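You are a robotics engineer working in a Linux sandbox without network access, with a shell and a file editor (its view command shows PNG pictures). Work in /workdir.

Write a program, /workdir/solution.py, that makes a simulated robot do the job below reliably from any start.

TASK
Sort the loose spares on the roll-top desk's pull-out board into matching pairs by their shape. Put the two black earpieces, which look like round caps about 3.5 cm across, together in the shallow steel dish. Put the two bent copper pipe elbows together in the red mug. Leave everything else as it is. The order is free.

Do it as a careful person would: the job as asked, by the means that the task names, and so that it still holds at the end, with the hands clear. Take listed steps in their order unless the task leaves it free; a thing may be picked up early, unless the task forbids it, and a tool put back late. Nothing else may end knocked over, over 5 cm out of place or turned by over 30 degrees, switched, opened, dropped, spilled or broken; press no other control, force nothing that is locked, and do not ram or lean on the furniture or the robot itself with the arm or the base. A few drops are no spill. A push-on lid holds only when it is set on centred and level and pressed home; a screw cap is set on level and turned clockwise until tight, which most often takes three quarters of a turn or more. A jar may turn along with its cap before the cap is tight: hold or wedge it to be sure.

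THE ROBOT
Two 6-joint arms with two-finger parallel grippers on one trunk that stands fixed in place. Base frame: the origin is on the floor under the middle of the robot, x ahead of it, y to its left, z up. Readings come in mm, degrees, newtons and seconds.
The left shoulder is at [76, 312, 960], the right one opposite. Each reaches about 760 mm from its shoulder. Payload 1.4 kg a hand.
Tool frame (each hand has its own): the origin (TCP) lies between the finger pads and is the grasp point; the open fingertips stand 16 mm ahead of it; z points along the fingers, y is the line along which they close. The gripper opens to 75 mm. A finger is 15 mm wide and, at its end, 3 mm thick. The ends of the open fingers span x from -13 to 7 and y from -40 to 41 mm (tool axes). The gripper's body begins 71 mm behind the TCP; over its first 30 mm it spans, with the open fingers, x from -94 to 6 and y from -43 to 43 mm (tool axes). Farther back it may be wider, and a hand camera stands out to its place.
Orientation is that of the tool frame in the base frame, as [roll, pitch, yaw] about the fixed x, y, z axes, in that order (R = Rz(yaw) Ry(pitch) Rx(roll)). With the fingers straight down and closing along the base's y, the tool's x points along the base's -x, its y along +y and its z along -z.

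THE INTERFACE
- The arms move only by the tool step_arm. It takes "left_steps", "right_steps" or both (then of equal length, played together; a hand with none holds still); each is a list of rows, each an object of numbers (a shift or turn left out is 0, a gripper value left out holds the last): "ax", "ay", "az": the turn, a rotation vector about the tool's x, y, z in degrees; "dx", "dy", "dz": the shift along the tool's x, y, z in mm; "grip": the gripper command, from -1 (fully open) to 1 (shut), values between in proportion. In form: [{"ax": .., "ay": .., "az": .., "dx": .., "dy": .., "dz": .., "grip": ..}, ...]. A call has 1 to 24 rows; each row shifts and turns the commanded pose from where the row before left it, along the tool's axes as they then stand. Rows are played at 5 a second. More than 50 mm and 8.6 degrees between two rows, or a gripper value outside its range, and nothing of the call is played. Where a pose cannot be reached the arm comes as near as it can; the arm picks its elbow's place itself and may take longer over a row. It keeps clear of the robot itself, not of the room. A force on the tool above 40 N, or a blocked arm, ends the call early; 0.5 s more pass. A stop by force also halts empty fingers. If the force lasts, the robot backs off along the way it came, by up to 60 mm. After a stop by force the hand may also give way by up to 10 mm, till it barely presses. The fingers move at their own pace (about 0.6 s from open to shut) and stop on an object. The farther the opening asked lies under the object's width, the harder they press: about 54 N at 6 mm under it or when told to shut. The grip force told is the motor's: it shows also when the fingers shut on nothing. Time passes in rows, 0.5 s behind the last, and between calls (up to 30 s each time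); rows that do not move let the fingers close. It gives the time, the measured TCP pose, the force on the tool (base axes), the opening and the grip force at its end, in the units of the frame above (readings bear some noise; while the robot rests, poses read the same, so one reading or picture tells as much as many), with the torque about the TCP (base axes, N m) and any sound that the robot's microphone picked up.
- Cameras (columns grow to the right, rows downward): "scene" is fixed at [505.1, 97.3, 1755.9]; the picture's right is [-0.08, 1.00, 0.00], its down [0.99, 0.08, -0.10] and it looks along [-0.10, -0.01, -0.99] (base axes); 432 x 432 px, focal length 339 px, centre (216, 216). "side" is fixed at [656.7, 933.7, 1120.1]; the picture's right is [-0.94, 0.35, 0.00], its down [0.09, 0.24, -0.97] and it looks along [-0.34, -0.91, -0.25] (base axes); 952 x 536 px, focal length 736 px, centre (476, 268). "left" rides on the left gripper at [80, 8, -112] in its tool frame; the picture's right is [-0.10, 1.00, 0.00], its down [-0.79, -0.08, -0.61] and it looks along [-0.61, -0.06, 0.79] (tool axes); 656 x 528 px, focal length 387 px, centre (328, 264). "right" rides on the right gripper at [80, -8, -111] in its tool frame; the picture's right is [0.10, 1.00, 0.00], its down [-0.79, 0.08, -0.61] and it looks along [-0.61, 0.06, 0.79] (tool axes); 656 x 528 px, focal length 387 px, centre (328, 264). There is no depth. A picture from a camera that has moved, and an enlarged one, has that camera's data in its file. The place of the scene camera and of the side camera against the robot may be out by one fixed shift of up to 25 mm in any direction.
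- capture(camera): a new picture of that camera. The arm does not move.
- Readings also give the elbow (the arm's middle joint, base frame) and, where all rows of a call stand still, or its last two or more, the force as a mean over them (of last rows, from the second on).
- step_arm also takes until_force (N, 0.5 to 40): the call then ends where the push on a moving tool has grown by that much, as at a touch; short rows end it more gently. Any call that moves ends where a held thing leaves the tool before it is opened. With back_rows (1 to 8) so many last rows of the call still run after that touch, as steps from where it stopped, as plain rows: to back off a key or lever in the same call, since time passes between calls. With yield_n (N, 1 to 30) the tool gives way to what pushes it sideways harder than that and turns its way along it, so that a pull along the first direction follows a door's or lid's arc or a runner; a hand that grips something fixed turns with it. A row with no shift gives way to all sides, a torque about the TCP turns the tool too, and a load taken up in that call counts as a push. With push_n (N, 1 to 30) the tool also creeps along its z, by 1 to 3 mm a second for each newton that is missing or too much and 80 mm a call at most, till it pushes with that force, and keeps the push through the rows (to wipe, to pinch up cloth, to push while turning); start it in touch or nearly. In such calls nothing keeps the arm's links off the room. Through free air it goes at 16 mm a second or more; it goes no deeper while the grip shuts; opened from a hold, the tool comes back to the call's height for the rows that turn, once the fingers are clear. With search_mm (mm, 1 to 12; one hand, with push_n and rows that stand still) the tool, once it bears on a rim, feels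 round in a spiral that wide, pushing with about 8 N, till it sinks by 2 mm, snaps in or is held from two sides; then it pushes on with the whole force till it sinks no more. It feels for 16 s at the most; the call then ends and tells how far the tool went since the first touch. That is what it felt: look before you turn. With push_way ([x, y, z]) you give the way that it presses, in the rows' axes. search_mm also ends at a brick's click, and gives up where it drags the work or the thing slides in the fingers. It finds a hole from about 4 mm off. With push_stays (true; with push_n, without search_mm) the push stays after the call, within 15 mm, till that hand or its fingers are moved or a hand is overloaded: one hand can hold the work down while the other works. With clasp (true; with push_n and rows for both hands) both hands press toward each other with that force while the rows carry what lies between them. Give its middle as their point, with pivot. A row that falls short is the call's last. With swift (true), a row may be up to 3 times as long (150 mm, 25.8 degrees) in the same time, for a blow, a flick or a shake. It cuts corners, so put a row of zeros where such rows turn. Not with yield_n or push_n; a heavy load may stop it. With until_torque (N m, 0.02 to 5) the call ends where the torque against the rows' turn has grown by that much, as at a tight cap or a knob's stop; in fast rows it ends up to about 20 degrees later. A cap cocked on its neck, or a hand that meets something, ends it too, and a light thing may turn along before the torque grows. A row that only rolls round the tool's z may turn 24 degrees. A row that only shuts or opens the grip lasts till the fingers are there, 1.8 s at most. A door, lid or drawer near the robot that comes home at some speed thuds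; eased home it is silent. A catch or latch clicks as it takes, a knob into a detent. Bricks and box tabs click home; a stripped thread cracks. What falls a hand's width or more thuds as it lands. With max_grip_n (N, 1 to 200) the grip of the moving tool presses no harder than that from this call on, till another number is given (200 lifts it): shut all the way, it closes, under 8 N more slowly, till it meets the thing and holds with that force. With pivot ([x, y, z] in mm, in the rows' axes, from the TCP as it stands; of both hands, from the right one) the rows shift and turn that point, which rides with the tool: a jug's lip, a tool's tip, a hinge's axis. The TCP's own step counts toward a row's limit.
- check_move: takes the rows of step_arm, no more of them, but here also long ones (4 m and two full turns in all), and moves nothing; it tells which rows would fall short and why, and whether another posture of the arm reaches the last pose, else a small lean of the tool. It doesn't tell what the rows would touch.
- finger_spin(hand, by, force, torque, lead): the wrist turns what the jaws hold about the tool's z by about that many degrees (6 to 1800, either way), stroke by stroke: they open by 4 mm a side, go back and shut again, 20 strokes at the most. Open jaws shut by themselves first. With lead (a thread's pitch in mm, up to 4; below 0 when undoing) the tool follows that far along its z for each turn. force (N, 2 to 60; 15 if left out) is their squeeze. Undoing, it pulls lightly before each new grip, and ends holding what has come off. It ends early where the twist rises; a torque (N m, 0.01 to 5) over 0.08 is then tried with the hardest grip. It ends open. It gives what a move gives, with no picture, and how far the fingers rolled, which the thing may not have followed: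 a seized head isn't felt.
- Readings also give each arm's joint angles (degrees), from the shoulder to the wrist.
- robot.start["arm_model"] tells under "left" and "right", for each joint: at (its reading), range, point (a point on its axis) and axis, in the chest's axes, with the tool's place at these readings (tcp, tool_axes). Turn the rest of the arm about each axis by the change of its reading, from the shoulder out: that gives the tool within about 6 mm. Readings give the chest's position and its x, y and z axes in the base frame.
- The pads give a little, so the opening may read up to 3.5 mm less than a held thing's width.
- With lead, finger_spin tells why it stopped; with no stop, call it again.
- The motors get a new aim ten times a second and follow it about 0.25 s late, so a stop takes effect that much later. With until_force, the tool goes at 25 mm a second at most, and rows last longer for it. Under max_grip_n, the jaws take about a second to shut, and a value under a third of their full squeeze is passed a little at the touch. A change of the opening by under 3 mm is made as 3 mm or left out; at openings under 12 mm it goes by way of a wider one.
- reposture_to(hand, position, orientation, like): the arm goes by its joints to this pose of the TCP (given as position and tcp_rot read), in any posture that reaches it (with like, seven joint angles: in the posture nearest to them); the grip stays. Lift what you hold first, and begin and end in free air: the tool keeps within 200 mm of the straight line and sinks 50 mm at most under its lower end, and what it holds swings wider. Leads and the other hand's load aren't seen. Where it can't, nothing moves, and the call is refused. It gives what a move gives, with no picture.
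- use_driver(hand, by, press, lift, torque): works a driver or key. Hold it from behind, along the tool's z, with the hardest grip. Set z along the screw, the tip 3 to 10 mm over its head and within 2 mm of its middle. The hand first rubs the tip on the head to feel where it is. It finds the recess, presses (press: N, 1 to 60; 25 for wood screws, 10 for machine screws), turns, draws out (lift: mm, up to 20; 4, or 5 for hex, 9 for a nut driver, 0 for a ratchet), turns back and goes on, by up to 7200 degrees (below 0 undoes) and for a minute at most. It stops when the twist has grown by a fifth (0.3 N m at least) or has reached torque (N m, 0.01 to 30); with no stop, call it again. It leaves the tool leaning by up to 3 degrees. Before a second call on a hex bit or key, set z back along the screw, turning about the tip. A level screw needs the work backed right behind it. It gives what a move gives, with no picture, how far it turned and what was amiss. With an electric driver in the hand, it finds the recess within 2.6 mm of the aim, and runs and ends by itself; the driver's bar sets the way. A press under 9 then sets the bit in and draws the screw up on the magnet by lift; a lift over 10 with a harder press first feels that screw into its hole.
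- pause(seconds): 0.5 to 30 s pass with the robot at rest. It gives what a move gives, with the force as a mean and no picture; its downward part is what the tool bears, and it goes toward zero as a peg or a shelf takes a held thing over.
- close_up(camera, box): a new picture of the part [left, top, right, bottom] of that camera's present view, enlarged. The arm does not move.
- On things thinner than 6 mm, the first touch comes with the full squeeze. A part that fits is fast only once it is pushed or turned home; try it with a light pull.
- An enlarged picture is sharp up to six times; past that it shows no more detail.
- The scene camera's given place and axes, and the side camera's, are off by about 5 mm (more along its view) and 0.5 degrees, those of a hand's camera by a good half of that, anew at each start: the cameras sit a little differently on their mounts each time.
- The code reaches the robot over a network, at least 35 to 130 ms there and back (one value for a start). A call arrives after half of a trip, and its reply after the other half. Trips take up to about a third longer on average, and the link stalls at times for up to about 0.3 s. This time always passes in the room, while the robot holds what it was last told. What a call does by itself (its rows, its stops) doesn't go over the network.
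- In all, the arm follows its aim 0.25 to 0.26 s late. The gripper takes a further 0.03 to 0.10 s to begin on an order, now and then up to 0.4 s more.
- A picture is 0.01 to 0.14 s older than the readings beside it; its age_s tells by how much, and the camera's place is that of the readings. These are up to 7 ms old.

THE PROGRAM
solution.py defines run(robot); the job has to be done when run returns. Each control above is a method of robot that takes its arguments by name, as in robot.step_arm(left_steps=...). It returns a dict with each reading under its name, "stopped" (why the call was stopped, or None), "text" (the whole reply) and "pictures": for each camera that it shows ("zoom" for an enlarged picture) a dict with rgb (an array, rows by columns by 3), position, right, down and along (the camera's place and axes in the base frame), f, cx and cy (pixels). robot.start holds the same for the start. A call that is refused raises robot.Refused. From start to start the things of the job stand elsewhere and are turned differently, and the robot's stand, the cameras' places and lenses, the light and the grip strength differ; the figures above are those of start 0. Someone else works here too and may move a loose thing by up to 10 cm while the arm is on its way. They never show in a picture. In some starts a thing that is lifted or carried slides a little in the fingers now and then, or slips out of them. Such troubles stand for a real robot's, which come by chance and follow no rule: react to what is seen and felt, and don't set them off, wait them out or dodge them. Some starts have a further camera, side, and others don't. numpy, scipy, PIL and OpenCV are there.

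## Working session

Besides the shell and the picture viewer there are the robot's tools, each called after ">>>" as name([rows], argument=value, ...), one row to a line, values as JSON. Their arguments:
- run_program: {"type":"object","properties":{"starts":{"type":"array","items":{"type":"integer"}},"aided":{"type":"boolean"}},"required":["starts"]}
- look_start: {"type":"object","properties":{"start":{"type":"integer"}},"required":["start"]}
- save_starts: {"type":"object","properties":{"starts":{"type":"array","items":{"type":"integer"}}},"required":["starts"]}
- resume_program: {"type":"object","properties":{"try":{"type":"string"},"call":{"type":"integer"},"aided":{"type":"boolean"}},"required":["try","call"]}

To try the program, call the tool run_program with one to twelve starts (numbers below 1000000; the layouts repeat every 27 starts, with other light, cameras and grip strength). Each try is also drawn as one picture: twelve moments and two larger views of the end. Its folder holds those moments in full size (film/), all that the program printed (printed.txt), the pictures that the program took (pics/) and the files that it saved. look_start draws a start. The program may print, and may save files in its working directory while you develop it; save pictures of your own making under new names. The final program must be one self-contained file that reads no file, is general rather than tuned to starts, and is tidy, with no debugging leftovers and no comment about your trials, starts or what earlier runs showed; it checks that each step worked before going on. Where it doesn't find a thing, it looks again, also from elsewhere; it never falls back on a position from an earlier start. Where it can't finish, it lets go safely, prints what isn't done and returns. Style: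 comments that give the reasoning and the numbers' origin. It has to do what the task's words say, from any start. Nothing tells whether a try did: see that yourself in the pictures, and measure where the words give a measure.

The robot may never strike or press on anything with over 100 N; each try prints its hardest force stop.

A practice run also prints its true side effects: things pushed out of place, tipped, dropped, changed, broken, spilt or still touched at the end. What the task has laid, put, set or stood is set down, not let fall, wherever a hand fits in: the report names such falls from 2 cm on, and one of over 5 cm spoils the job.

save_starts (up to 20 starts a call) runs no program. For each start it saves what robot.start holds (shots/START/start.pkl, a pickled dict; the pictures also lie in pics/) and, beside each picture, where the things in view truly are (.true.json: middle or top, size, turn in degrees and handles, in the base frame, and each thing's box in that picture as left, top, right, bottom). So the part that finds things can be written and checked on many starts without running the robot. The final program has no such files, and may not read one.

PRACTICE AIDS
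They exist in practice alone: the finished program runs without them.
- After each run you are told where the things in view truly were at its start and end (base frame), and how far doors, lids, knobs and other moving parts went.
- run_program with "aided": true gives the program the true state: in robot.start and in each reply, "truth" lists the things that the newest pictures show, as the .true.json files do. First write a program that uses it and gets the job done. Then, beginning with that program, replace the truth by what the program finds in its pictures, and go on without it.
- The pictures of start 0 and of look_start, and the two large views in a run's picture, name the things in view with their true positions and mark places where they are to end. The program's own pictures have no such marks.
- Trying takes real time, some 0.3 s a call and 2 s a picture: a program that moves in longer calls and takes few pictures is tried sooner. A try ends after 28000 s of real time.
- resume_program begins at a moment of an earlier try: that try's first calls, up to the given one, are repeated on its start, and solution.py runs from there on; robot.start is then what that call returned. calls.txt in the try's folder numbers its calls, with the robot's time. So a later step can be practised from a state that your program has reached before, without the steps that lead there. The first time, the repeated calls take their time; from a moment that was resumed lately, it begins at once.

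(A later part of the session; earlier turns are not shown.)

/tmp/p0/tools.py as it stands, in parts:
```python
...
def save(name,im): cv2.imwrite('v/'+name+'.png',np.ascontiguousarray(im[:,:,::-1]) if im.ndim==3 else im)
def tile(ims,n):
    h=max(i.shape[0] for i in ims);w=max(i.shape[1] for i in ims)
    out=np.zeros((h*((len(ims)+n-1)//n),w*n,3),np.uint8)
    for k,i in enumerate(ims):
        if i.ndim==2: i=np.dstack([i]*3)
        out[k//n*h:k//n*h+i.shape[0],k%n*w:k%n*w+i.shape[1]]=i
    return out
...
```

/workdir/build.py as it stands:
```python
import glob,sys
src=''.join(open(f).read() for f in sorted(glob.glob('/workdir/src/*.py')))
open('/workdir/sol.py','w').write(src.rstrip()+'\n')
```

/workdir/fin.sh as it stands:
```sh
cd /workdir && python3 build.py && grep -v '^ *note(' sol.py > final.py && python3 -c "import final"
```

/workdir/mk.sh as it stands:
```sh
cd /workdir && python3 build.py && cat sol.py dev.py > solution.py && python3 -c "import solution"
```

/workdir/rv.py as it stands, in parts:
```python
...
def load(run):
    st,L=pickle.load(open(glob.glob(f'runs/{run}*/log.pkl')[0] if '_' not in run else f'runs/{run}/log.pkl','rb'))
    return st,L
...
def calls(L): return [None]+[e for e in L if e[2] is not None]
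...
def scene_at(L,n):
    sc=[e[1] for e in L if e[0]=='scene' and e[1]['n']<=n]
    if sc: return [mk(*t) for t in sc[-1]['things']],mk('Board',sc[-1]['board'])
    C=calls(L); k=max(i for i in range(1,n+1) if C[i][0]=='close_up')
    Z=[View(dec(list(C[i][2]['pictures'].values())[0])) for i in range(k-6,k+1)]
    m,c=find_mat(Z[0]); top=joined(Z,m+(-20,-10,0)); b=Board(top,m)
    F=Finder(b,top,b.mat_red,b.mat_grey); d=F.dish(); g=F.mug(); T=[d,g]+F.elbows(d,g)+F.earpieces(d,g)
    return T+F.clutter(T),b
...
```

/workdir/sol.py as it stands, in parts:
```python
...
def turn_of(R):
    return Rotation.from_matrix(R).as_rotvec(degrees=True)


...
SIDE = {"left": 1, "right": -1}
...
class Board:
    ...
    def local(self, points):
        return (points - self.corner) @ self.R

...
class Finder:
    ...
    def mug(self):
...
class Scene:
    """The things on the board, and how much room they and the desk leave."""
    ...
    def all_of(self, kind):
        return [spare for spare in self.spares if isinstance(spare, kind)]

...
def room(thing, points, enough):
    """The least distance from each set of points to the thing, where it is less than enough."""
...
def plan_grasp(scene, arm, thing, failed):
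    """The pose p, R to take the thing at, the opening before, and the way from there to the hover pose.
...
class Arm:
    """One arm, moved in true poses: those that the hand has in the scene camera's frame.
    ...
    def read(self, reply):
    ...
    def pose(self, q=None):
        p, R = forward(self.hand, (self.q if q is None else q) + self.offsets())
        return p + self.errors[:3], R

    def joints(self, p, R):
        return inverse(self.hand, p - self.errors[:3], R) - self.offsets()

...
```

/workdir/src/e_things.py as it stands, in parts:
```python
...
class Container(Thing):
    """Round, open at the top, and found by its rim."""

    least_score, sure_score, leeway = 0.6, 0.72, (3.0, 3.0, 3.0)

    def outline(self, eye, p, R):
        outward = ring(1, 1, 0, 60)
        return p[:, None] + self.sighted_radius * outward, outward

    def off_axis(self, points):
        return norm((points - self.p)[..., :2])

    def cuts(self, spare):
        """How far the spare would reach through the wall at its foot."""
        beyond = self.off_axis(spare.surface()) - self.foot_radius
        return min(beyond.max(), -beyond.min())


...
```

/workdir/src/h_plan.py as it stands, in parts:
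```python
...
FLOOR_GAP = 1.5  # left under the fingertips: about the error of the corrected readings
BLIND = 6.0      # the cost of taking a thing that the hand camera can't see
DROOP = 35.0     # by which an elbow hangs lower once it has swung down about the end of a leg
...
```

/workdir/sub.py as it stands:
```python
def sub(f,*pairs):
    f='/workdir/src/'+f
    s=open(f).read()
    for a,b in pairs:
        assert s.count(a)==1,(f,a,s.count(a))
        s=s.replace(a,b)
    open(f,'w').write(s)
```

View /workdir/v/a.png

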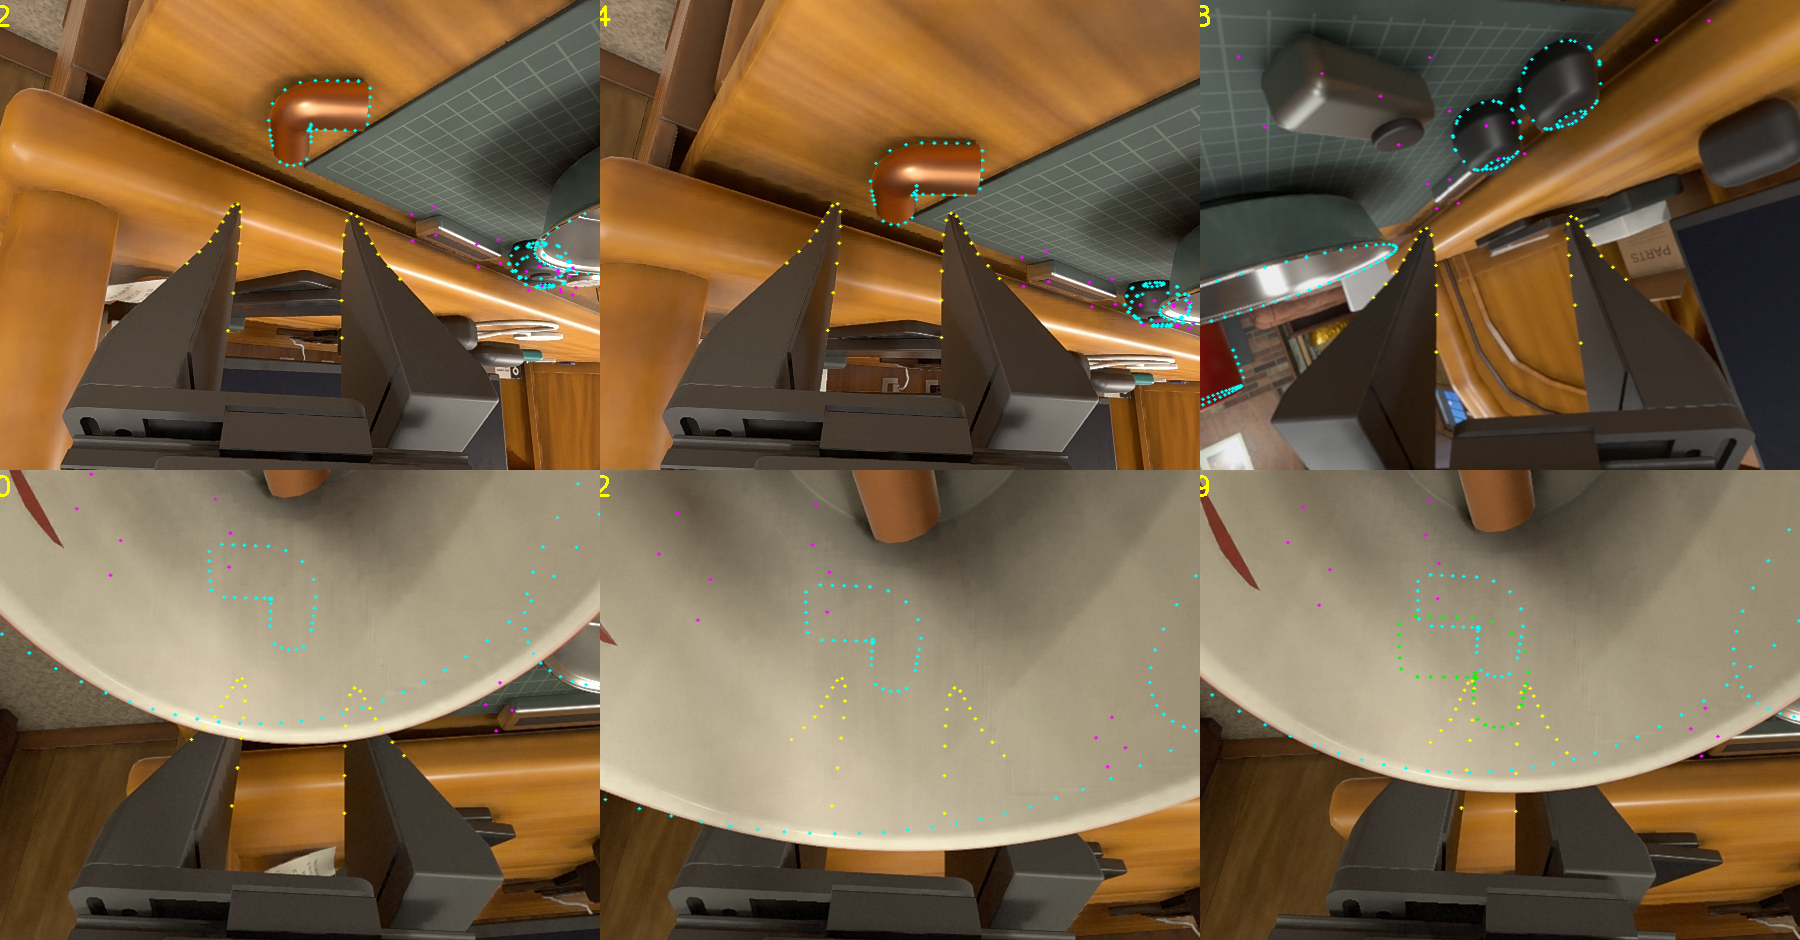

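```bash
cd /workdir; cat > bl2.py <<'EOF'
from rv import *
import sol,time
np.set_printoptions(precision=1,suppress=True,linewidth=200)
def setup(run,n):
    st,L=load(run)
    class Rb: start=st
    arms=[Arm(Rb,h) for h in SIDE]
    for arm in arms:
        a=[e[1] for e in L if e[0]=='look' and e[1]['hand']==arm.hand]
        if len(a)>1:
            from scipy.optimize import least_squares
            Q=[]
            for k in a[:4]:
                m=k['n']-1
                while arm.hand+'_position' not in calls(L)[m][2]: m-=1
                arm.read(calls(L)[m][2]);Q.append((arm.q,k['pose']))
            def res(x):
                arm.errors[:9]=x;return np.concatenate([np.r_[arm.pose(q)[0]-P[0],3*turn_of(arm.pose(q)[1]@P[1].T)] for q,P in Q]+[x/arm.SPREAD[:9]])
            arm.errors[:9]=least_squares(res,np.zeros(9)).x
    T,b=scene_at(L,n);sc=Scene(b);sc.dish,sc.mug=T[:2];sc.spares=[t for t in T if isinstance(t,(Elbow,Earpiece))];sc.clutter=[t for t in T if isinstance(t,Clutter)]
    return sc,arms
if __name__=='__main__':
  for run,n in (('021_start157',47),('020_start130',48)):
    sc,arms=setup(run,n);t=sc.all_of(Elbow)[0];print(run,sc.board.local(t.p),t.yaw,sc.board.local(sc.mug.p),sc.mug.yaw)
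    for arm in arms:
        F=[]
        for k in range(4):
            t0=time.time();g=plan_grasp(sc,arm,t,F);F.append(g)
            eye=g.p+g.away/2+g.R@arm.camera_p;s=eye+(t.middle-eye)*np.linspace(0,.9,30)[:,None];h=min(room(sc.dish,s[None],30)[0],room(sc.mug,s[None],30)[0])
            print(arm.hand,'%.1f sight %.1f'%(g.cost,h),g.width,g.R[:,2],g.R[:,1],arm.joints(g.p,g.R),'%.1fs'%(time.time()-t0))
EOF
python3 bl2.py
```

```text
021_start157 [160.6  74.8   9. ] -96.00000000000001 [92.5 67.6 96. ] -91.99999999999999
left 18.8 sight -4.2 18 [ 0.5 -0.4 -0.8] [ 0.1  0.9 -0.4] [30.2 80.6 31.4 34.1 84.5 29.8] 1.6s
left 24.3 sight -4.3 18 [ 0.5 -0.4 -0.8] [ 0.1  0.9 -0.4] [30.1 81.7 29.1 35.7 84.3 30.8] 1.8s
left 27.7 sight -1.2 18 [ 0.3 -0.7 -0.7] [ 0.6  0.7 -0.4] [26.6 80.  37.  24.5 63.7  2.5] 1.6s
left 30.1 sight -4.1 18 [ 0.5 -0.4 -0.8] [ 0.1  0.9 -0.4] [30.4 81.  30.6 34.8 85.6 31.1] 1.7s
right 7.9 sight -2.9 18 [ 0.3  0.1 -0.9] [0.1 1.  0.1] [24.3 74.  38.  46.6 94.8 29. ] 1.5s
right 10.6 sight 30.0 18 [ 0.   0.6 -0.8] [-0.9  0.3  0.2] [ 16.3  71.1  46.1  48.4  54.8 -47. ] 1.5s
right 13.0 sight -3.2 18 [ 0.3  0.1 -0.9] [0.1 1.  0.1] [24.1 74.  38.  46.5 94.3 28.6] 1.5s
right 15.4 sight 30.0 18 [ 0.   0.6 -0.8] [-0.9  0.3  0.2] [ 15.6  67.5  54.5  41.1  52.  -49.5] 1.6s
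020_start130 [162.1  76.8   9. ] -95.00000000000001 [94.  70.5 96. ] -87.99999999999999
left 19.2 sight -4.3 18 [ 0.5 -0.4 -0.8] [ 0.1  0.9 -0.4] [30.1 80.8 31.2 33.8 83.9 29.2] 1.5s
left 25.1 sight -3.9 18 [ 0.4 -0.4 -0.8] [ 0.1  0.9 -0.4] [29.4 81.  31.2 33.1 80.7 26.9] 1.4s
left 29.9 sight -4.2 18 [ 0.5 -0.4 -0.8] [ 0.   0.9 -0.4] [30.  79.3 34.5 31.8 84.5 32.7] 1.5s
left 39.5 sight -3.9 18 [ 0.5 -0.4 -0.8] [-0.   0.9 -0.5] [30.  75.1 44.2 24.3 85.3 36.2] 1.5s
right 2.3 sight 30.0 18 [-0.   0.6 -0.8] [ 1.  -0.1 -0.1] [  9.7  67.9  65.4  37.2  53.6 108.7] 1.4s
right 3.6 sight 30.0 18 [-0.   0.8 -0.6] [-1.   0.1  0.1] [ 12.9  68.8  55.7  41.   40.9 -64.6] 1.4s
right 5.5 sight 27.7 18 [-0.1  0.3 -0.9] [ 1.   0.1 -0. ] [13.5 74.3 43.  59.2 70.6 98. ] 1.4s
right 8.0 sight 30.0 18 [-0.   0.6 -0.8] [-1.   0.2  0.2] [ 16.8  72.4  43.2  51.8  55.1 -55.3] 1.4s
```

```bash
cd /workdir; for k in "steel dish" "red mug" "copper elbow" earpiece; do echo -n "$k: "; cat runs/0{13,14,15,16,18,19,20,21}_*/notes.txt | grep "check $k" | sed -e "s/.*check $k //" | cut -d' ' -f1 | sort -n | awk '{a[NR]=$1} END{printf "%d:",NR; for(i=1;i<=NR&&i<=34&&a[i]<0.66;i++) printf " %s",a[i]; print ""}'; done
```

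```text
steel dish: 463: 0.56 0.60 0.64
red mug: 335: 0.06 0.18
copper elbow: 407: -0.02 -0.00 0.00 0.02 0.02 0.05 0.05 0.05 0.06 0.07 0.12 0.14 0.14 0.15 0.16 0.29 0.30 0.38 0.41 0.41 0.42 0.50 0.52 0.55 0.56 0.58 0.58 0.60 0.61 0.61 0.64 0.65
earpiece: 399: 0.15 0.17 0.24 0.26 0.29 0.30 0.30 0.38 0.39 0.39 0.42 0.44 0.45 0.46 0.56 0.58 0.59 0.60 0.60 0.61
```

```bash
cd /workdir; grep -E "check red mug 0\.(06|18)|check steel dish 0\.56" runs/0{13,14,15,16,18,19,20,21}_*/notes.txt | cut -c1-90; cat > /tmp/e.py <<'EOF'
from sub import sub
sub('h_plan.py',("BLIND = 6.0      #","BLIND = 10.0     #"))
sub('e_things.py',("    least_score, sure_score, leeway = 0.6, 0.72, (3.0, 3.0, 3.0)","    least_score, sure_score, leeway = 0.5, 0.72, (3.0, 3.0, 3.0)"))
EOF
PYTHONPATH=. python3 /tmp/e.py; sh mk.sh
```

```text
runs/013_start13/notes.txt:[67] check red mug 0.18 [-2.9  0.9 -2.7] 0.00
runs/013_start23/notes.txt:[153] check red mug 0.06 [7.4 2.5 3.8] 0.00
runs/021_start161/notes.txt:[99] check steel dish 0.56 [-1.2  1.6  0.6] 0.00
```

```bash
cd /workdir; sh fin.sh && cp final.py solution.py; wc -l solution.py; awk 'length>120{print FILENAME": "FNR": "length}' solution.py; grep -n -i -E "note\(|truth|open\(|pickle|debug|trial|start[ _]?[0-9]|TODO" solution.py; python3 -m pyflakes solution.py 2>&1 | head; grep -n "print(" solution.py | cut -c1-130; python3 - <<'EOF'
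import ast,re
s=open('/workdir/solution.py').read();t=ast.parse(s)
names=[n.name for n in ast.walk(t) if isinstance(n,(ast.FunctionDef,ast.ClassDef))]+[x.id for n in t.body if isinstance(n,ast.Assign) for tg in n.targets for x in ast.walk(tg) if isinstance(x,ast.Name)]
print('unused:',[n for n in set(names) if len(re.findall(r'\b'+n+r'\b',s))<2])
EOF
```

```text
1846 solution.py
python3.13: No module named pyflakes
1753:                print(f"The {container.name} is not where it was.")
1822:            print(f"Trying again: {reason}.")
1828:            return print("Not done: the board was not found.")
1835:        print("Not done: " + "; ".join(left) + "." if left else "Done: earpieces in the dish, elbows in the mug.")
unused: []
```

>>> run_program(starts=[216,217,218,219,220,221,222,223,224,225,226,227])

```text
start 216: the program ran to its end; ended at 313 s after 133 calls; force stops 0; side effects: none; picture: runs/022_start216/film.png
truly, at the start (base frame, mm): earpiece middle [646.0, 170.0, 750.0], turned -150.0 degrees; steel parts dish middle [525.0, 32.0, 759.0], turned 180.0 degrees; earpiece middle [635.0, 127.0, 751.0], turned -150.0 degrees; copper elbow middle [520.0, 233.0, 744.0], turned -28.0 degrees; mug middle [441.0, -114.0, 783.0], turned -168.0 degrees; copper elbow middle [652.0, -160.0, 744.0], turned 179.0 degrees; black desk chair backrest middle [207.0, 655.0, 742.0], turned to -0.0 degrees (shut 0.0, open 18.0); work mat middle [570.0, 55.0, 736.0], turned -179.0 degrees
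truly, at the end (base frame, mm): earpiece middle [526.0, 62.0, 764.0], turned -86.0 degrees; steel parts dish middle [526.0, 32.0, 759.0], turned 180.0 degrees; earpiece middle [546.0, 10.0, 765.0], turned -87.0 degrees; copper elbow middle [461.0, -115.0, 753.0], turned -67.0 degrees; mug middle [442.0, -114.0, 783.0], turned -169.0 degrees; copper elbow middle [448.0, -110.0, 770.0], turned 26.0 degrees; black desk chair backrest middle [207.0, 655.0, 742.0], turned to -0.0 degrees (shut 0.0, open 18.0)
truly, parts that move: black desk chair backrest turns from 0 (shut) to 18 (open) degrees: -0 at the start, -0 to -0 on the way, -0 at the end; roll-top desk right writing board slides from 0 (shut) to 320 (open) mm: 300 at the start, 299.8 to 300 on the way, 299.8 at the end
Done: earpieces in the dish, elbows in the mug.

start 217: the program ran to its end; ended at 284 s after 121 calls; force stops 0; side effects: none; picture: runs/022_start217/film.png
truly, at the start (base frame, mm): earpiece middle [597.0, 220.0, 750.0], turned -150.0 degrees; steel parts dish middle [475.0, 82.0, 759.0], turned 180.0 degrees; earpiece middle [585.0, 177.0, 751.0], turned -150.0 degrees; copper elbow middle [503.0, 283.0, 744.0], turned -160.0 degrees; mug middle [445.0, -80.0, 783.0], turned -90.0 degrees; copper elbow middle [580.0, -67.0, 744.0], turned -50.0 degrees; case opener middle [510.0, 217.0, 747.0], turned 155.0 degrees; work mat middle [520.0, 105.0, 736.0], turned -179.0 degrees; wristwatch middle [588.0, 306.0, 741.0], turned -140.0 degrees; link tool middle [613.0, 110.0, 744.0], turned 180.0 degrees; roll-top desk right writing board middle [588.0, 92.0, 725.0], slid to 300.0 (shut 0.0, open 320.0)
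truly, at the end (base frame, mm): earpiece middle [475.0, 55.0, 764.0], turned 155.0 degrees; steel parts dish middle [475.0, 82.0, 759.0], turned 180.0 degrees; earpiece middle [497.0, 102.0, 765.0], turned -139.0 degrees; copper elbow middle [444.0, -54.0, 753.0], turned -179.0 degrees; mug middle [445.0, -80.0, 783.0], turned -90.0 degrees; copper elbow middle [458.0, -66.0, 777.0], turned 91.0 degrees; case opener middle [510.0, 217.0, 747.0], turned 155.0 degrees
truly, parts that move: roll-top desk right writing board slides from 0 (shut) to 320 (open) mm: 300 at the start, 300 to 300 on the way, 300 at the end
Done: earpieces in the dish, elbows in the mug.

start 218: the program ran to its end; ended at 330 s after 141 calls; force stops 0; side effects: none; picture: runs/022_start218/film.png
truly, at the start (base frame, mm): earpiece middle [647.0, 170.0, 750.0], turned -150.0 degrees; steel parts dish middle [525.0, 32.0, 759.0], turned 180.0 degrees; earpiece middle [635.0, 127.0, 751.0], turned -150.0 degrees; copper elbow middle [513.0, 251.0, 744.0], turned -66.0 degrees; mug middle [469.0, -126.0, 783.0], turned -110.0 degrees; copper elbow middle [632.0, -151.0, 744.0], turned 71.0 degrees; case opener middle [560.0, 167.0, 747.0], turned 155.0 degrees; work mat middle [570.0, 55.0, 736.0], turned -179.0 degrees
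truly, at the end (base frame, mm): earpiece middle [511.0, 8.0, 764.0], turned 177.0 degrees; steel parts dish middle [525.0, 32.0, 759.0], turned 180.0 degrees; earpiece middle [552.0, 44.0, 765.0], turned -163.0 degrees; copper elbow middle [480.0, -112.0, 753.0], turned -155.0 degrees; mug middle [470.0, -126.0, 783.0], turned -110.0 degrees; copper elbow middle [479.0, -117.0, 770.0], turned 158.0 degrees; black desk chair backrest middle [207.0, 655.0, 742.0], turned to -0.0 degrees (shut 0.0, open 18.0)
truly, parts that move: black desk chair backrest turns from 0 (shut) to 18 (open) degrees: -0 at the start, -0 to -0 on the way, -0 at the end; roll-top desk right writing board slides from 0 (shut) to 320 (open) mm: 300 at the start, 300 to 300 on the way, 300 at the end
Trying again: the copper elbow is not where it was.
Done: earpieces in the dish, elbows in the mug.

start 219: the program ran to its end; ended at 327 s after 144 calls; force stops 0; side effects: none; picture: runs/022_start219/film.png
truly, at the start (base frame, mm): earpiece middle [696.0, 120.0, 750.0], turned -150.0 degrees; steel parts dish middle [575.0, -18.0, 759.0], turned 180.0 degrees; earpiece middle [685.0, 77.0, 751.0], turned -150.0 degrees; copper elbow middle [540.0, 176.0, 744.0], turned -95.0 degrees; mug middle [498.0, -171.0, 783.0], turned -102.0 degrees; copper elbow middle [625.0, -176.0, 744.0], turned 155.0 degrees; case opener middle [610.0, 117.0, 747.0], turned 155.0 degrees
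truly, at the end (base frame, mm): earpiece middle [573.0, 9.0, 764.0], turned -122.0 degrees; steel parts dish middle [575.0, -18.0, 759.0], turned 180.0 degrees; earpiece middle [602.0, -37.0, 765.0], turned -168.0 degrees; copper elbow middle [508.0, -148.0, 753.0], turned 154.0 degrees; mug middle [498.0, -171.0, 783.0], turned -102.0 degrees; copper elbow middle [489.0, -156.0, 770.0], turned 59.0 degrees; black desk chair backrest middle [257.0, 605.0, 742.0], turned to -0.0 degrees (shut 0.0, open 18.0)
truly, parts that move: black desk chair backrest turns from 0 (shut) to 18 (open) degrees: -0 at the start, -0 to -0 on the way, -0 at the end; roll-top desk right writing board slides from 0 (shut) to 320 (open) mm: 300 at the start, 299.9 to 300 on the way, 299.9 at the end
Trying again: the copper elbow is not where it was.
Done: earpieces in the dish, elbows in the mug.

start 220: the program ran to its end; ended at 298 s after 129 calls; force stops 0; side effects: none; picture: runs/022_start220/film.png
truly, at the start (base frame, mm): earpiece middle [646.0, 120.0, 750.0], turned -150.0 degrees; steel parts dish middle [525.0, -18.0, 759.0], turned 180.0 degrees; earpiece middle [635.0, 77.0, 751.0], turned -150.0 degrees; copper elbow middle [553.0, 183.0, 744.0], turned -160.0 degrees; mug middle [495.0, -180.0, 783.0], turned -90.0 degrees; copper elbow middle [630.0, -167.0, 744.0], turned -50.0 degrees; black desk chair backrest middle [207.0, 605.0, 742.0], turned to -0.0 degrees (shut 0.0, open 18.0); work mat middle [570.0, 5.0, 736.0], turned -179.0 degrees
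truly, at the end (base frame, mm): earpiece middle [519.0, -44.0, 764.0], turned 154.0 degrees; steel parts dish middle [526.0, -18.0, 759.0], turned 180.0 degrees; earpiece middle [554.0, -8.0, 765.0], turned -101.0 degrees; copper elbow middle [489.0, -156.0, 753.0], turned -142.0 degrees; mug middle [495.0, -180.0, 783.0], turned -90.0 degrees; copper elbow middle [503.0, -160.0, 778.0], turned 121.0 degrees; black desk chair backrest middle [207.0, 605.0, 742.0], turned to -0.0 degrees (shut 0.0, open 18.0)
truly, parts that move: black desk chair backrest turns from 0 (shut) to 18 (open) degrees: -0 at the start, -0 to -0 on the way, -0 at the end; roll-top desk right writing board slides from 0 (shut) to 320 (open) mm: 300 at the start, 299.8 to 300 on the way, 299.8 at the end
Done: earpieces in the dish, elbows in the mug.

start 221: the program ran to its end; ended at 343 s after 143 calls; force stops 0; side effects: none; picture: runs/022_start221/film.png
truly, at the start (base frame, mm): earpiece middle [597.0, 220.0, 750.0], turned -150.0 degrees; steel parts dish middle [475.0, 82.0, 759.0], turned 180.0 degrees; earpiece middle [585.0, 177.0, 751.0], turned -150.0 degrees; copper elbow middle [503.0, 283.0, 744.0], turned -160.0 degrees; mug middle [445.0, -80.0, 783.0], turned -90.0 degrees; copper elbow middle [580.0, -67.0, 744.0], turned -50.0 degrees; case opener middle [510.0, 217.0, 747.0], turned 155.0 degrees; work mat middle [520.0, 105.0, 736.0], turned -179.0 degrees; wristwatch middle [588.0, 306.0, 741.0], turned -140.0 degrees; link tool middle [613.0, 110.0, 744.0], turned 180.0 degrees; roll-top desk right writing board middle [588.0, 92.0, 725.0], slid to 300.0 (shut 0.0, open 320.0)
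truly, at the end (base frame, mm): earpiece middle [492.0, 106.0, 764.0], turned -108.0 degrees; steel parts dish middle [475.0, 82.0, 759.0], turned -180.0 degrees; earpiece middle [483.0, 52.0, 765.0], turned -147.0 degrees; copper elbow middle [453.0, -68.0, 752.0], turned -158.0 degrees; mug middle [445.0, -80.0, 783.0], turned -90.0 degrees; copper elbow middle [445.0, -64.0, 771.0], turned -107.0 degrees; case opener middle [510.0, 217.0, 747.0], turned 155.0 degrees
truly, parts that move: roll-top desk right writing board slides from 0 (shut) to 320 (open) mm: 300 at the start, 300 to 300 on the way, 300 at the end
Trying again: the copper elbow is not where it was.
Done: earpieces in the dish, elbows in the mug.

start 222: the program ran to its end; ended at 299 s after 131 calls; force stops 0; side effects: none; picture: runs/022_start222/film.png
truly, at the start (base frame, mm): earpiece middle [646.0, 170.0, 750.0], turned -150.0 degrees; steel parts dish middle [525.0, 33.0, 759.0], turned 180.0 degrees; earpiece middle [635.0, 127.0, 751.0], turned -150.0 degrees; copper elbow middle [427.0, 218.0, 744.0], turned -32.0 degrees; mug middle [488.0, -136.0, 783.0], turned -129.0 degrees; copper elbow middle [627.0, -154.0, 744.0], turned -136.0 degrees; case opener middle [560.0, 167.0, 747.0], turned 155.0 degrees; work mat middle [570.0, 55.0, 736.0], turned -179.0 degrees
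truly, at the end (base frame, mm): earpiece middle [528.0, 6.0, 764.0], turned -173.0 degrees; steel parts dish middle [525.0, 32.0, 759.0], turned 180.0 degrees; earpiece middle [522.0, 60.0, 765.0], turned -125.0 degrees; copper elbow middle [493.0, -119.0, 753.0], turned -110.0 degrees; mug middle [488.0, -136.0, 783.0], turned -129.0 degrees; copper elbow middle [509.0, -126.0, 770.0], turned -137.0 degrees; black desk chair backrest middle [207.0, 655.0, 742.0], turned to -0.0 degrees (shut 0.0, open 18.0)
truly, parts that move: black desk chair backrest turns from 0 (shut) to 18 (open) degrees: -0 at the start, -0 to -0 on the way, -0 at the end; roll-top desk right writing board slides from 0 (shut) to 320 (open) mm: 300 at the start, 300 to 300 on the way, 300 at the end
Done: earpieces in the dish, elbows in the mug.

start 223: the program ran to its end; ended at 300 s after 135 calls; force stops 0; side effects: none; picture: runs/022_start223/film.png
truly, at the start (base frame, mm): earpiece middle [697.0, 170.0, 750.0], turned -150.0 degrees; steel parts dish middle [575.0, 32.0, 759.0], turned 180.0 degrees; earpiece middle [685.0, 127.0, 751.0], turned -150.0 degrees; copper elbow middle [498.0, 238.0, 744.0], turned 53.0 degrees; mug middle [545.0, -130.0, 783.0], turned -90.0 degrees; copper elbow middle [695.0, -111.0, 744.0], turned -45.0 degrees; case opener middle [610.0, 167.0, 747.0], turned 155.0 degrees; work mat middle [620.0, 55.0, 736.0], turned -179.0 degrees
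truly, at the end (base frame, mm): earpiece middle [593.0, 54.0, 764.0], turned -124.0 degrees; steel parts dish middle [575.0, 32.0, 759.0], turned 180.0 degrees; earpiece middle [570.0, 3.0, 765.0], turned -174.0 degrees; copper elbow middle [551.0, -113.0, 753.0], turned 130.0 degrees; mug middle [545.0, -130.0, 783.0], turned -90.0 degrees; copper elbow middle [546.0, -115.0, 771.0], turned -160.0 degrees; black desk chair backrest middle [257.0, 655.0, 742.0], turned to -0.0 degrees (shut 0.0, open 18.0)
truly, parts that move: black desk chair backrest turns from 0 (shut) to 18 (open) degrees: -0 at the start, -0 to -0 on the way, -0 at the end; roll-top desk right writing board slides from 0 (shut) to 320 (open) mm: 300 at the start, 299.9 to 300 on the way, 299.9 at the end
Done: earpieces in the dish, elbows in the mug.

start 224: the program ran to its end; ended at 304 s after 137 calls; force stops 0; side effects: none; picture: runs/022_start224/film.png
truly, at the start (base frame, mm): earpiece middle [647.0, 220.0, 750.0], turned -150.0 degrees; steel parts dish middle [525.0, 82.0, 759.0], turned 180.0 degrees; earpiece middle [635.0, 177.0, 751.0], turned -150.0 degrees; copper elbow middle [553.0, 283.0, 744.0], turned -160.0 degrees; mug middle [495.0, -80.0, 783.0], turned -90.0 degrees; copper elbow middle [630.0, -67.0, 744.0], turned -50.0 degrees; case opener middle [560.0, 217.0, 747.0], turned 155.0 degrees; work mat middle [570.0, 105.0, 736.0], turned -179.0 degrees; wristwatch middle [638.0, 306.0, 741.0], turned -140.0 degrees
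truly, at the end (base frame, mm): earpiece middle [525.0, 57.0, 764.0], turned -175.0 degrees; steel parts dish middle [525.0, 82.0, 759.0], turned 180.0 degrees; earpiece middle [536.0, 109.0, 765.0], turned -167.0 degrees; copper elbow middle [494.0, -66.0, 753.0], turned -106.0 degrees; mug middle [495.0, -80.0, 783.0], turned -90.0 degrees; copper elbow middle [495.0, -68.0, 770.0], turned -72.0 degrees; case opener middle [560.0, 217.0, 747.0], turned 155.0 degrees
truly, parts that move: roll-top desk right writing board slides from 0 (shut) to 320 (open) mm: 300 at the start, 300 to 300 on the way, 300 at the end
Trying again: the copper elbow has slid in the fingers.
Done: earpieces in the dish, elbows in the mug.

start 225: the program ran to its end; ended at 367 s after 157 calls; force stops 0; side effects: none; picture: runs/022_start225/film.png
truly, at the start (base frame, mm): earpiece middle [697.0, 270.0, 750.0], turned -150.0 degrees; steel parts dish middle [575.0, 132.0, 759.0], turned 180.0 degrees; earpiece middle [685.0, 227.0, 751.0], turned -150.0 degrees; copper elbow middle [556.0, 347.0, 744.0], turned -83.0 degrees; mug middle [521.0, -4.0, 785.0], turned -177.0 degrees; copper elbow middle [695.0, -24.0, 744.0], turned -38.0 degrees; case opener middle [610.0, 267.0, 747.0], turned 155.0 degrees; work mat middle [620.0, 155.0, 736.0], turned -179.0 degrees
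truly, at the end (base frame, mm): earpiece middle [563.0, 108.0, 764.0], turned -179.0 degrees; steel parts dish middle [575.0, 132.0, 759.0], turned 180.0 degrees; earpiece middle [605.0, 139.0, 765.0], turned -152.0 degrees; copper elbow middle [551.0, -14.0, 752.0], turned 176.0 degrees; mug middle [521.0, -4.0, 785.0], turned -177.0 degrees; copper elbow middle [540.0, -8.0, 771.0], turned -46.0 degrees
truly, parts that move: roll-top desk right writing board slides from 0 (shut) to 320 (open) mm: 300 at the start, 299.9 to 300 on the way, 299.9 at the end
Trying again: the copper elbow slipped out.
Done: earpieces in the dish, elbows in the mug.

start 226: the program ran to its end; ended at 321 s after 134 calls; force stops 0; side effects: none; picture: runs/022_start226/film.png
truly, at the start (base frame, mm): earpiece middle [696.0, 220.0, 750.0], turned -150.0 degrees; steel parts dish middle [575.0, 83.0, 759.0], turned 180.0 degrees; earpiece middle [685.0, 177.0, 751.0], turned -150.0 degrees; copper elbow middle [497.0, 276.0, 744.0], turned -17.0 degrees; mug middle [545.0, -79.0, 783.0], turned -90.0 degrees; copper elbow middle [654.0, -102.0, 744.0], turned -102.0 degrees; case opener middle [610.0, 217.0, 747.0], turned 155.0 degrees; work mat middle [620.0, 105.0, 736.0], turned -179.0 degrees
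truly, at the end (base frame, mm): earpiece middle [566.0, 108.0, 764.0], turned -64.0 degrees; steel parts dish middle [575.0, 83.0, 759.0], turned 180.0 degrees; earpiece middle [598.0, 70.0, 765.0], turned -79.0 degrees; copper elbow middle [544.0, -67.0, 752.0], turned -101.0 degrees; mug middle [545.0, -80.0, 783.0], turned -90.0 degrees; copper elbow middle [542.0, -68.0, 770.0], turned -122.0 degrees
truly, parts that move: roll-top desk right writing board slides from 0 (shut) to 320 (open) mm: 300 at the start, 300 to 300 on the way, 300 at the end
Done: earpieces in the dish, elbows in the mug.

start 227: the program ran to its end; ended at 331 s after 139 calls; force stops 0; side effects: none; picture: runs/022_start227/film.png
truly, at the start (base frame, mm): earpiece middle [597.0, 220.0, 750.0], turned -150.0 degrees; steel parts dish middle [475.0, 82.0, 759.0], turned 180.0 degrees; earpiece middle [585.0, 177.0, 751.0], turned -150.0 degrees; copper elbow middle [492.0, 289.0, 744.0], turned -142.0 degrees; mug middle [414.0, -83.0, 783.0], turned -144.0 degrees; copper elbow middle [578.0, -95.0, 744.0], turned -131.0 degrees; black desk chair backrest middle [157.0, 705.0, 742.0], turned to -0.0 degrees (shut 0.0, open 18.0); work mat middle [520.0, 105.0, 736.0], turned -179.0 degrees
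truly, at the end (base frame, mm): earpiece middle [494.0, 108.0, 764.0], turned -70.0 degrees; steel parts dish middle [476.0, 82.0, 759.0], turned 180.0 degrees; earpiece middle [451.0, 71.0, 765.0], turned -62.0 degrees; copper elbow middle [428.0, -77.0, 752.0], turned -50.0 degrees; mug middle [415.0, -83.0, 783.0], turned -144.0 degrees; copper elbow middle [432.0, -73.0, 770.0], turned -169.0 degrees; case opener middle [510.0, 217.0, 747.0], turned 155.0 degrees
truly, parts that move: black desk chair backrest turns from 0 (shut) to 18 (open) degrees: -0 at the start, -0 to -0 on the way, -0 at the end; roll-top desk right writing board slides from 0 (shut) to 320 (open) mm: 300 at the start, 299.9 to 300 on the way, 299.9 at the end
Trying again: the copper elbow is not where it was.
Done: earpieces in the dish, elbows in the mug.
```

```bash
cd /workdir; ls runs/022_start225/pics | grep -v json | grep -v -E "zoom" | tr '\n' ' '; python3 - <<'EOF'
from tools import *
import glob
fs=[f for f in sorted(glob.glob('runs/022_start225/pics/*.png')) if ('left' in f or 'right' in f) and '000_' not in f][7:19]
ims=[]
for f in fs:
    im=cv2.imread(f)[...,::-1][60:340,190:470].copy();cv2.putText(im,f[-14:-4].strip('/'),(3,16),0,0.55,(255,255,0),2);ims.append(im)
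save('a',tile(ims,6))
EOF
grep -E "grasp|width|OVER" runs/021_start144/notes.txt | head -8;  grep -E "grasp copper|width .* 40" runs/021_start159/notes.txt runs/020_start132/notes.txt runs/019_start115/notes.txt | cut -c6-80
```

```text
000_left.png 000_right.png 000_scene.png 000_side.png 004_scene.png 005_scene.png 014_left.png 018_left.png 024_left.png 027_left.png 033_left.png 037_left.png 039_left.png 047_scene.png 057_right.png 061_right.png 067_right.png 069_right.png 077_scene.png 088_right.png 091_right.png 097_right.png 100_right.png 102_right.png 114_scene.png 124_left.png 126_left.png 135_left.png 137_left.png 140_left.png 148_scene.png 158_left.png 160_left.png 166_left.png 169_left.png 171_left.png 179_scene.png [14] grasp copper elbow left 0.00
[18] OVER the copper elbow is not where it was
[26] grasp copper elbow left 0.00
[33] width 17.40 18
[58] grasp copper elbow right 5.26
[69] width 38.40 40
[88] grasp earpiece left 3.59
[98] width 33.80 35
021_start159/notes.txt:[14] grasp copper elbow left 0.00
021_start159/notes.txt:[47] grasp copper elbow right 5.60
021_start159/notes.txt:[55] width 38.60 40
020_start132/notes.txt:[15] grasp copper elbow left 0.00
020_start132/notes.txt:[26] grasp copper elbow left 0.00
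020_start132/notes.txt:[60] grasp copper elbow right 5.74
020_start132/notes.txt:[68] width 38.30 40
019_start115/notes.txt:[15] grasp copper elbow left 0.02
019_start115/notes.txt:[46] grasp copper elbow right 4.27
019_start115/notes.txt:[59] width 38.40 40
```

View /workdir/v/a.png

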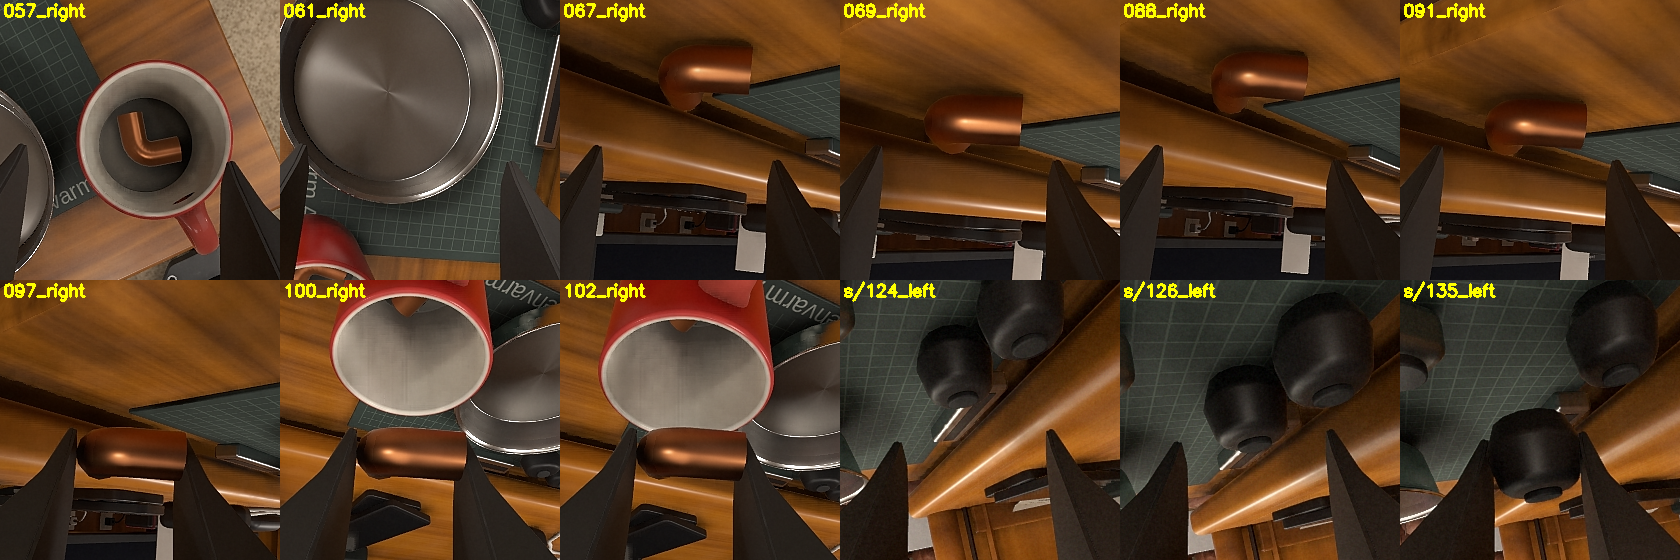

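View /workdir/runs/022_start225/film.png

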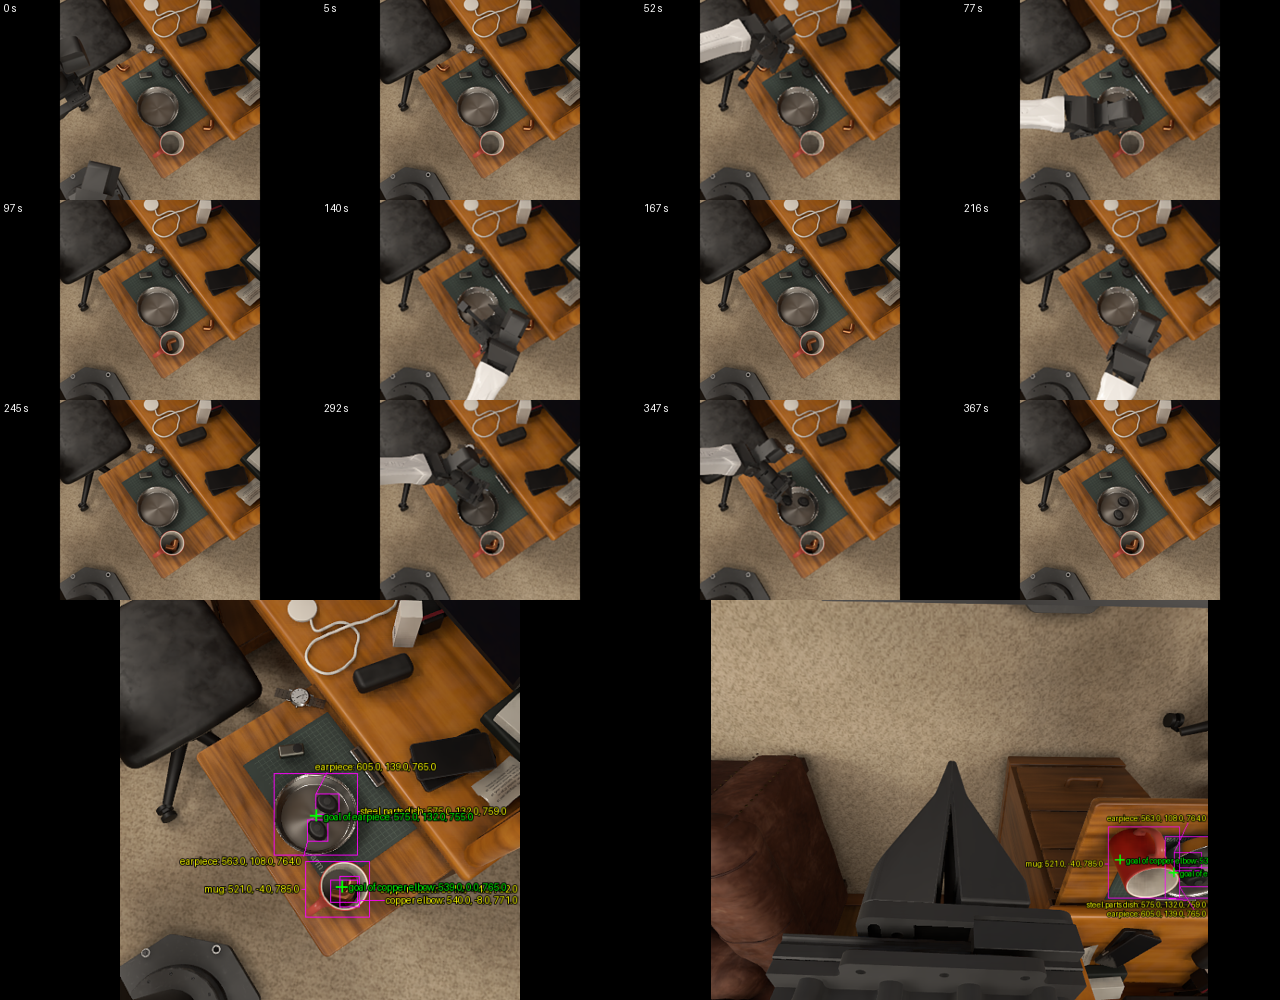

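```bash
cd /workdir && cmp solution.py final.py && echo same && wc -l solution.py && python -c "import ast;ast.parse(open('solution.py').read());print('parses')" && grep -nE "truth|open\(|pickle|imwrite|np\.load|np\.save" solution.py | head; ls; sed -n 1,60p solution.py
```

```text
same
1846 solution.py
parses
al.py
bl.py
bl2.py
build.py
ck.py
cm.py
cm2.py
cm3.py
dev.py
dr.py
em.py
ev.py
ev2.py
explib.py
fin.sh
final.py
fitE.py
fr.py
fr2.py
ft.py
ft2.py
ft3.py
ft4.py
ft5.py
ft6.py
ft7.py
ft8.py
ft9.py
gs.py
hh.py
hh2.py
hh3.py
inn.py
kin.py
lag.py
ld.py
ld2.py
ld3.py
ld4.py
ld5.py
ld6.py
lv.py
mg.py
mk.sh
mkset.py
mont.py
nd.py
nl.py
ns.py
pics
plan0.py
reg0.py
reg1.py
reg2.py
reg3.py
replay.py
rp.py
rp2.py
rp3.py
runs
rv.py
shots
sl.py
slip.py
sol.py
solution.py
src
start0
sub.py
t1.py
t2.py
t3.py
t4.py
tab.py
tools.py
tops.py
u1.py
u2.py
u3.py
u4.py
v
vis0.py
way.py
"""Sorts the spares on the pull-out board: earpieces into the dish, elbows into the mug.

How it works
  * The scene camera's close-ups are joined into one picture from above. It gives the
    places of all things, and serves as a map of the board's grain and the mat's grid.
  * The joint readings miss the hand's true pose by degrees, so each hand picture is laid
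    over that map. This tells where the hand really is, and the readings are corrected.
  * With its fingers straight down an arm reaches only the front of the board. Every grasp
    and release is therefore chosen among many leaning poses, by reach and by clearance
    between a point model of the hand and a model of the desk and the things on it.
  * The thing is looked at again just before it is taken, and so is its container before
    it is let go. After each thing the board is surveyed anew, and what is left is done next.

Units are mm, degrees and newtons, in the base frame as the scene camera gives it.
"""
import copy
from itertools import islice
from types import SimpleNamespace

import cv2
import numpy as np
from scipy.spatial.transform import Rotation


class Interrupted(Exception):
    """A step did not go as planned and has to be begun anew."""


# ---------------------------------------------------------------- small geometry

UP = np.array([0.0, 0.0, 1.0])


def rot(axis, degrees):
    """Rotation matrices about axis 0, 1 or 2, for any array of angles."""
    angle = np.radians(np.asarray(degrees, float))
    i, j = (axis + 1) % 3, (axis + 2) % 3
    R = np.zeros(angle.shape + (3, 3))
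    R[..., axis, axis] = 1
    R[..., i, i] = R[..., j, j] = np.cos(angle)
    R[..., j, i] = np.sin(angle)
    R[..., i, j] = -np.sin(angle)
    return R


def turn(vector):
    """Rotation matrices from rotation vectors in degrees."""
    return Rotation.from_rotvec(vector, degrees=True).as_matrix()


def turn_of(R):
    return Rotation.from_matrix(R).as_rotvec(degrees=True)


def norm(v):
    return np.sqrt(np.einsum("...i,...i->...", v, v))


def unit(v):
    return v / (norm(v)[..., None] + 1e-9)
```

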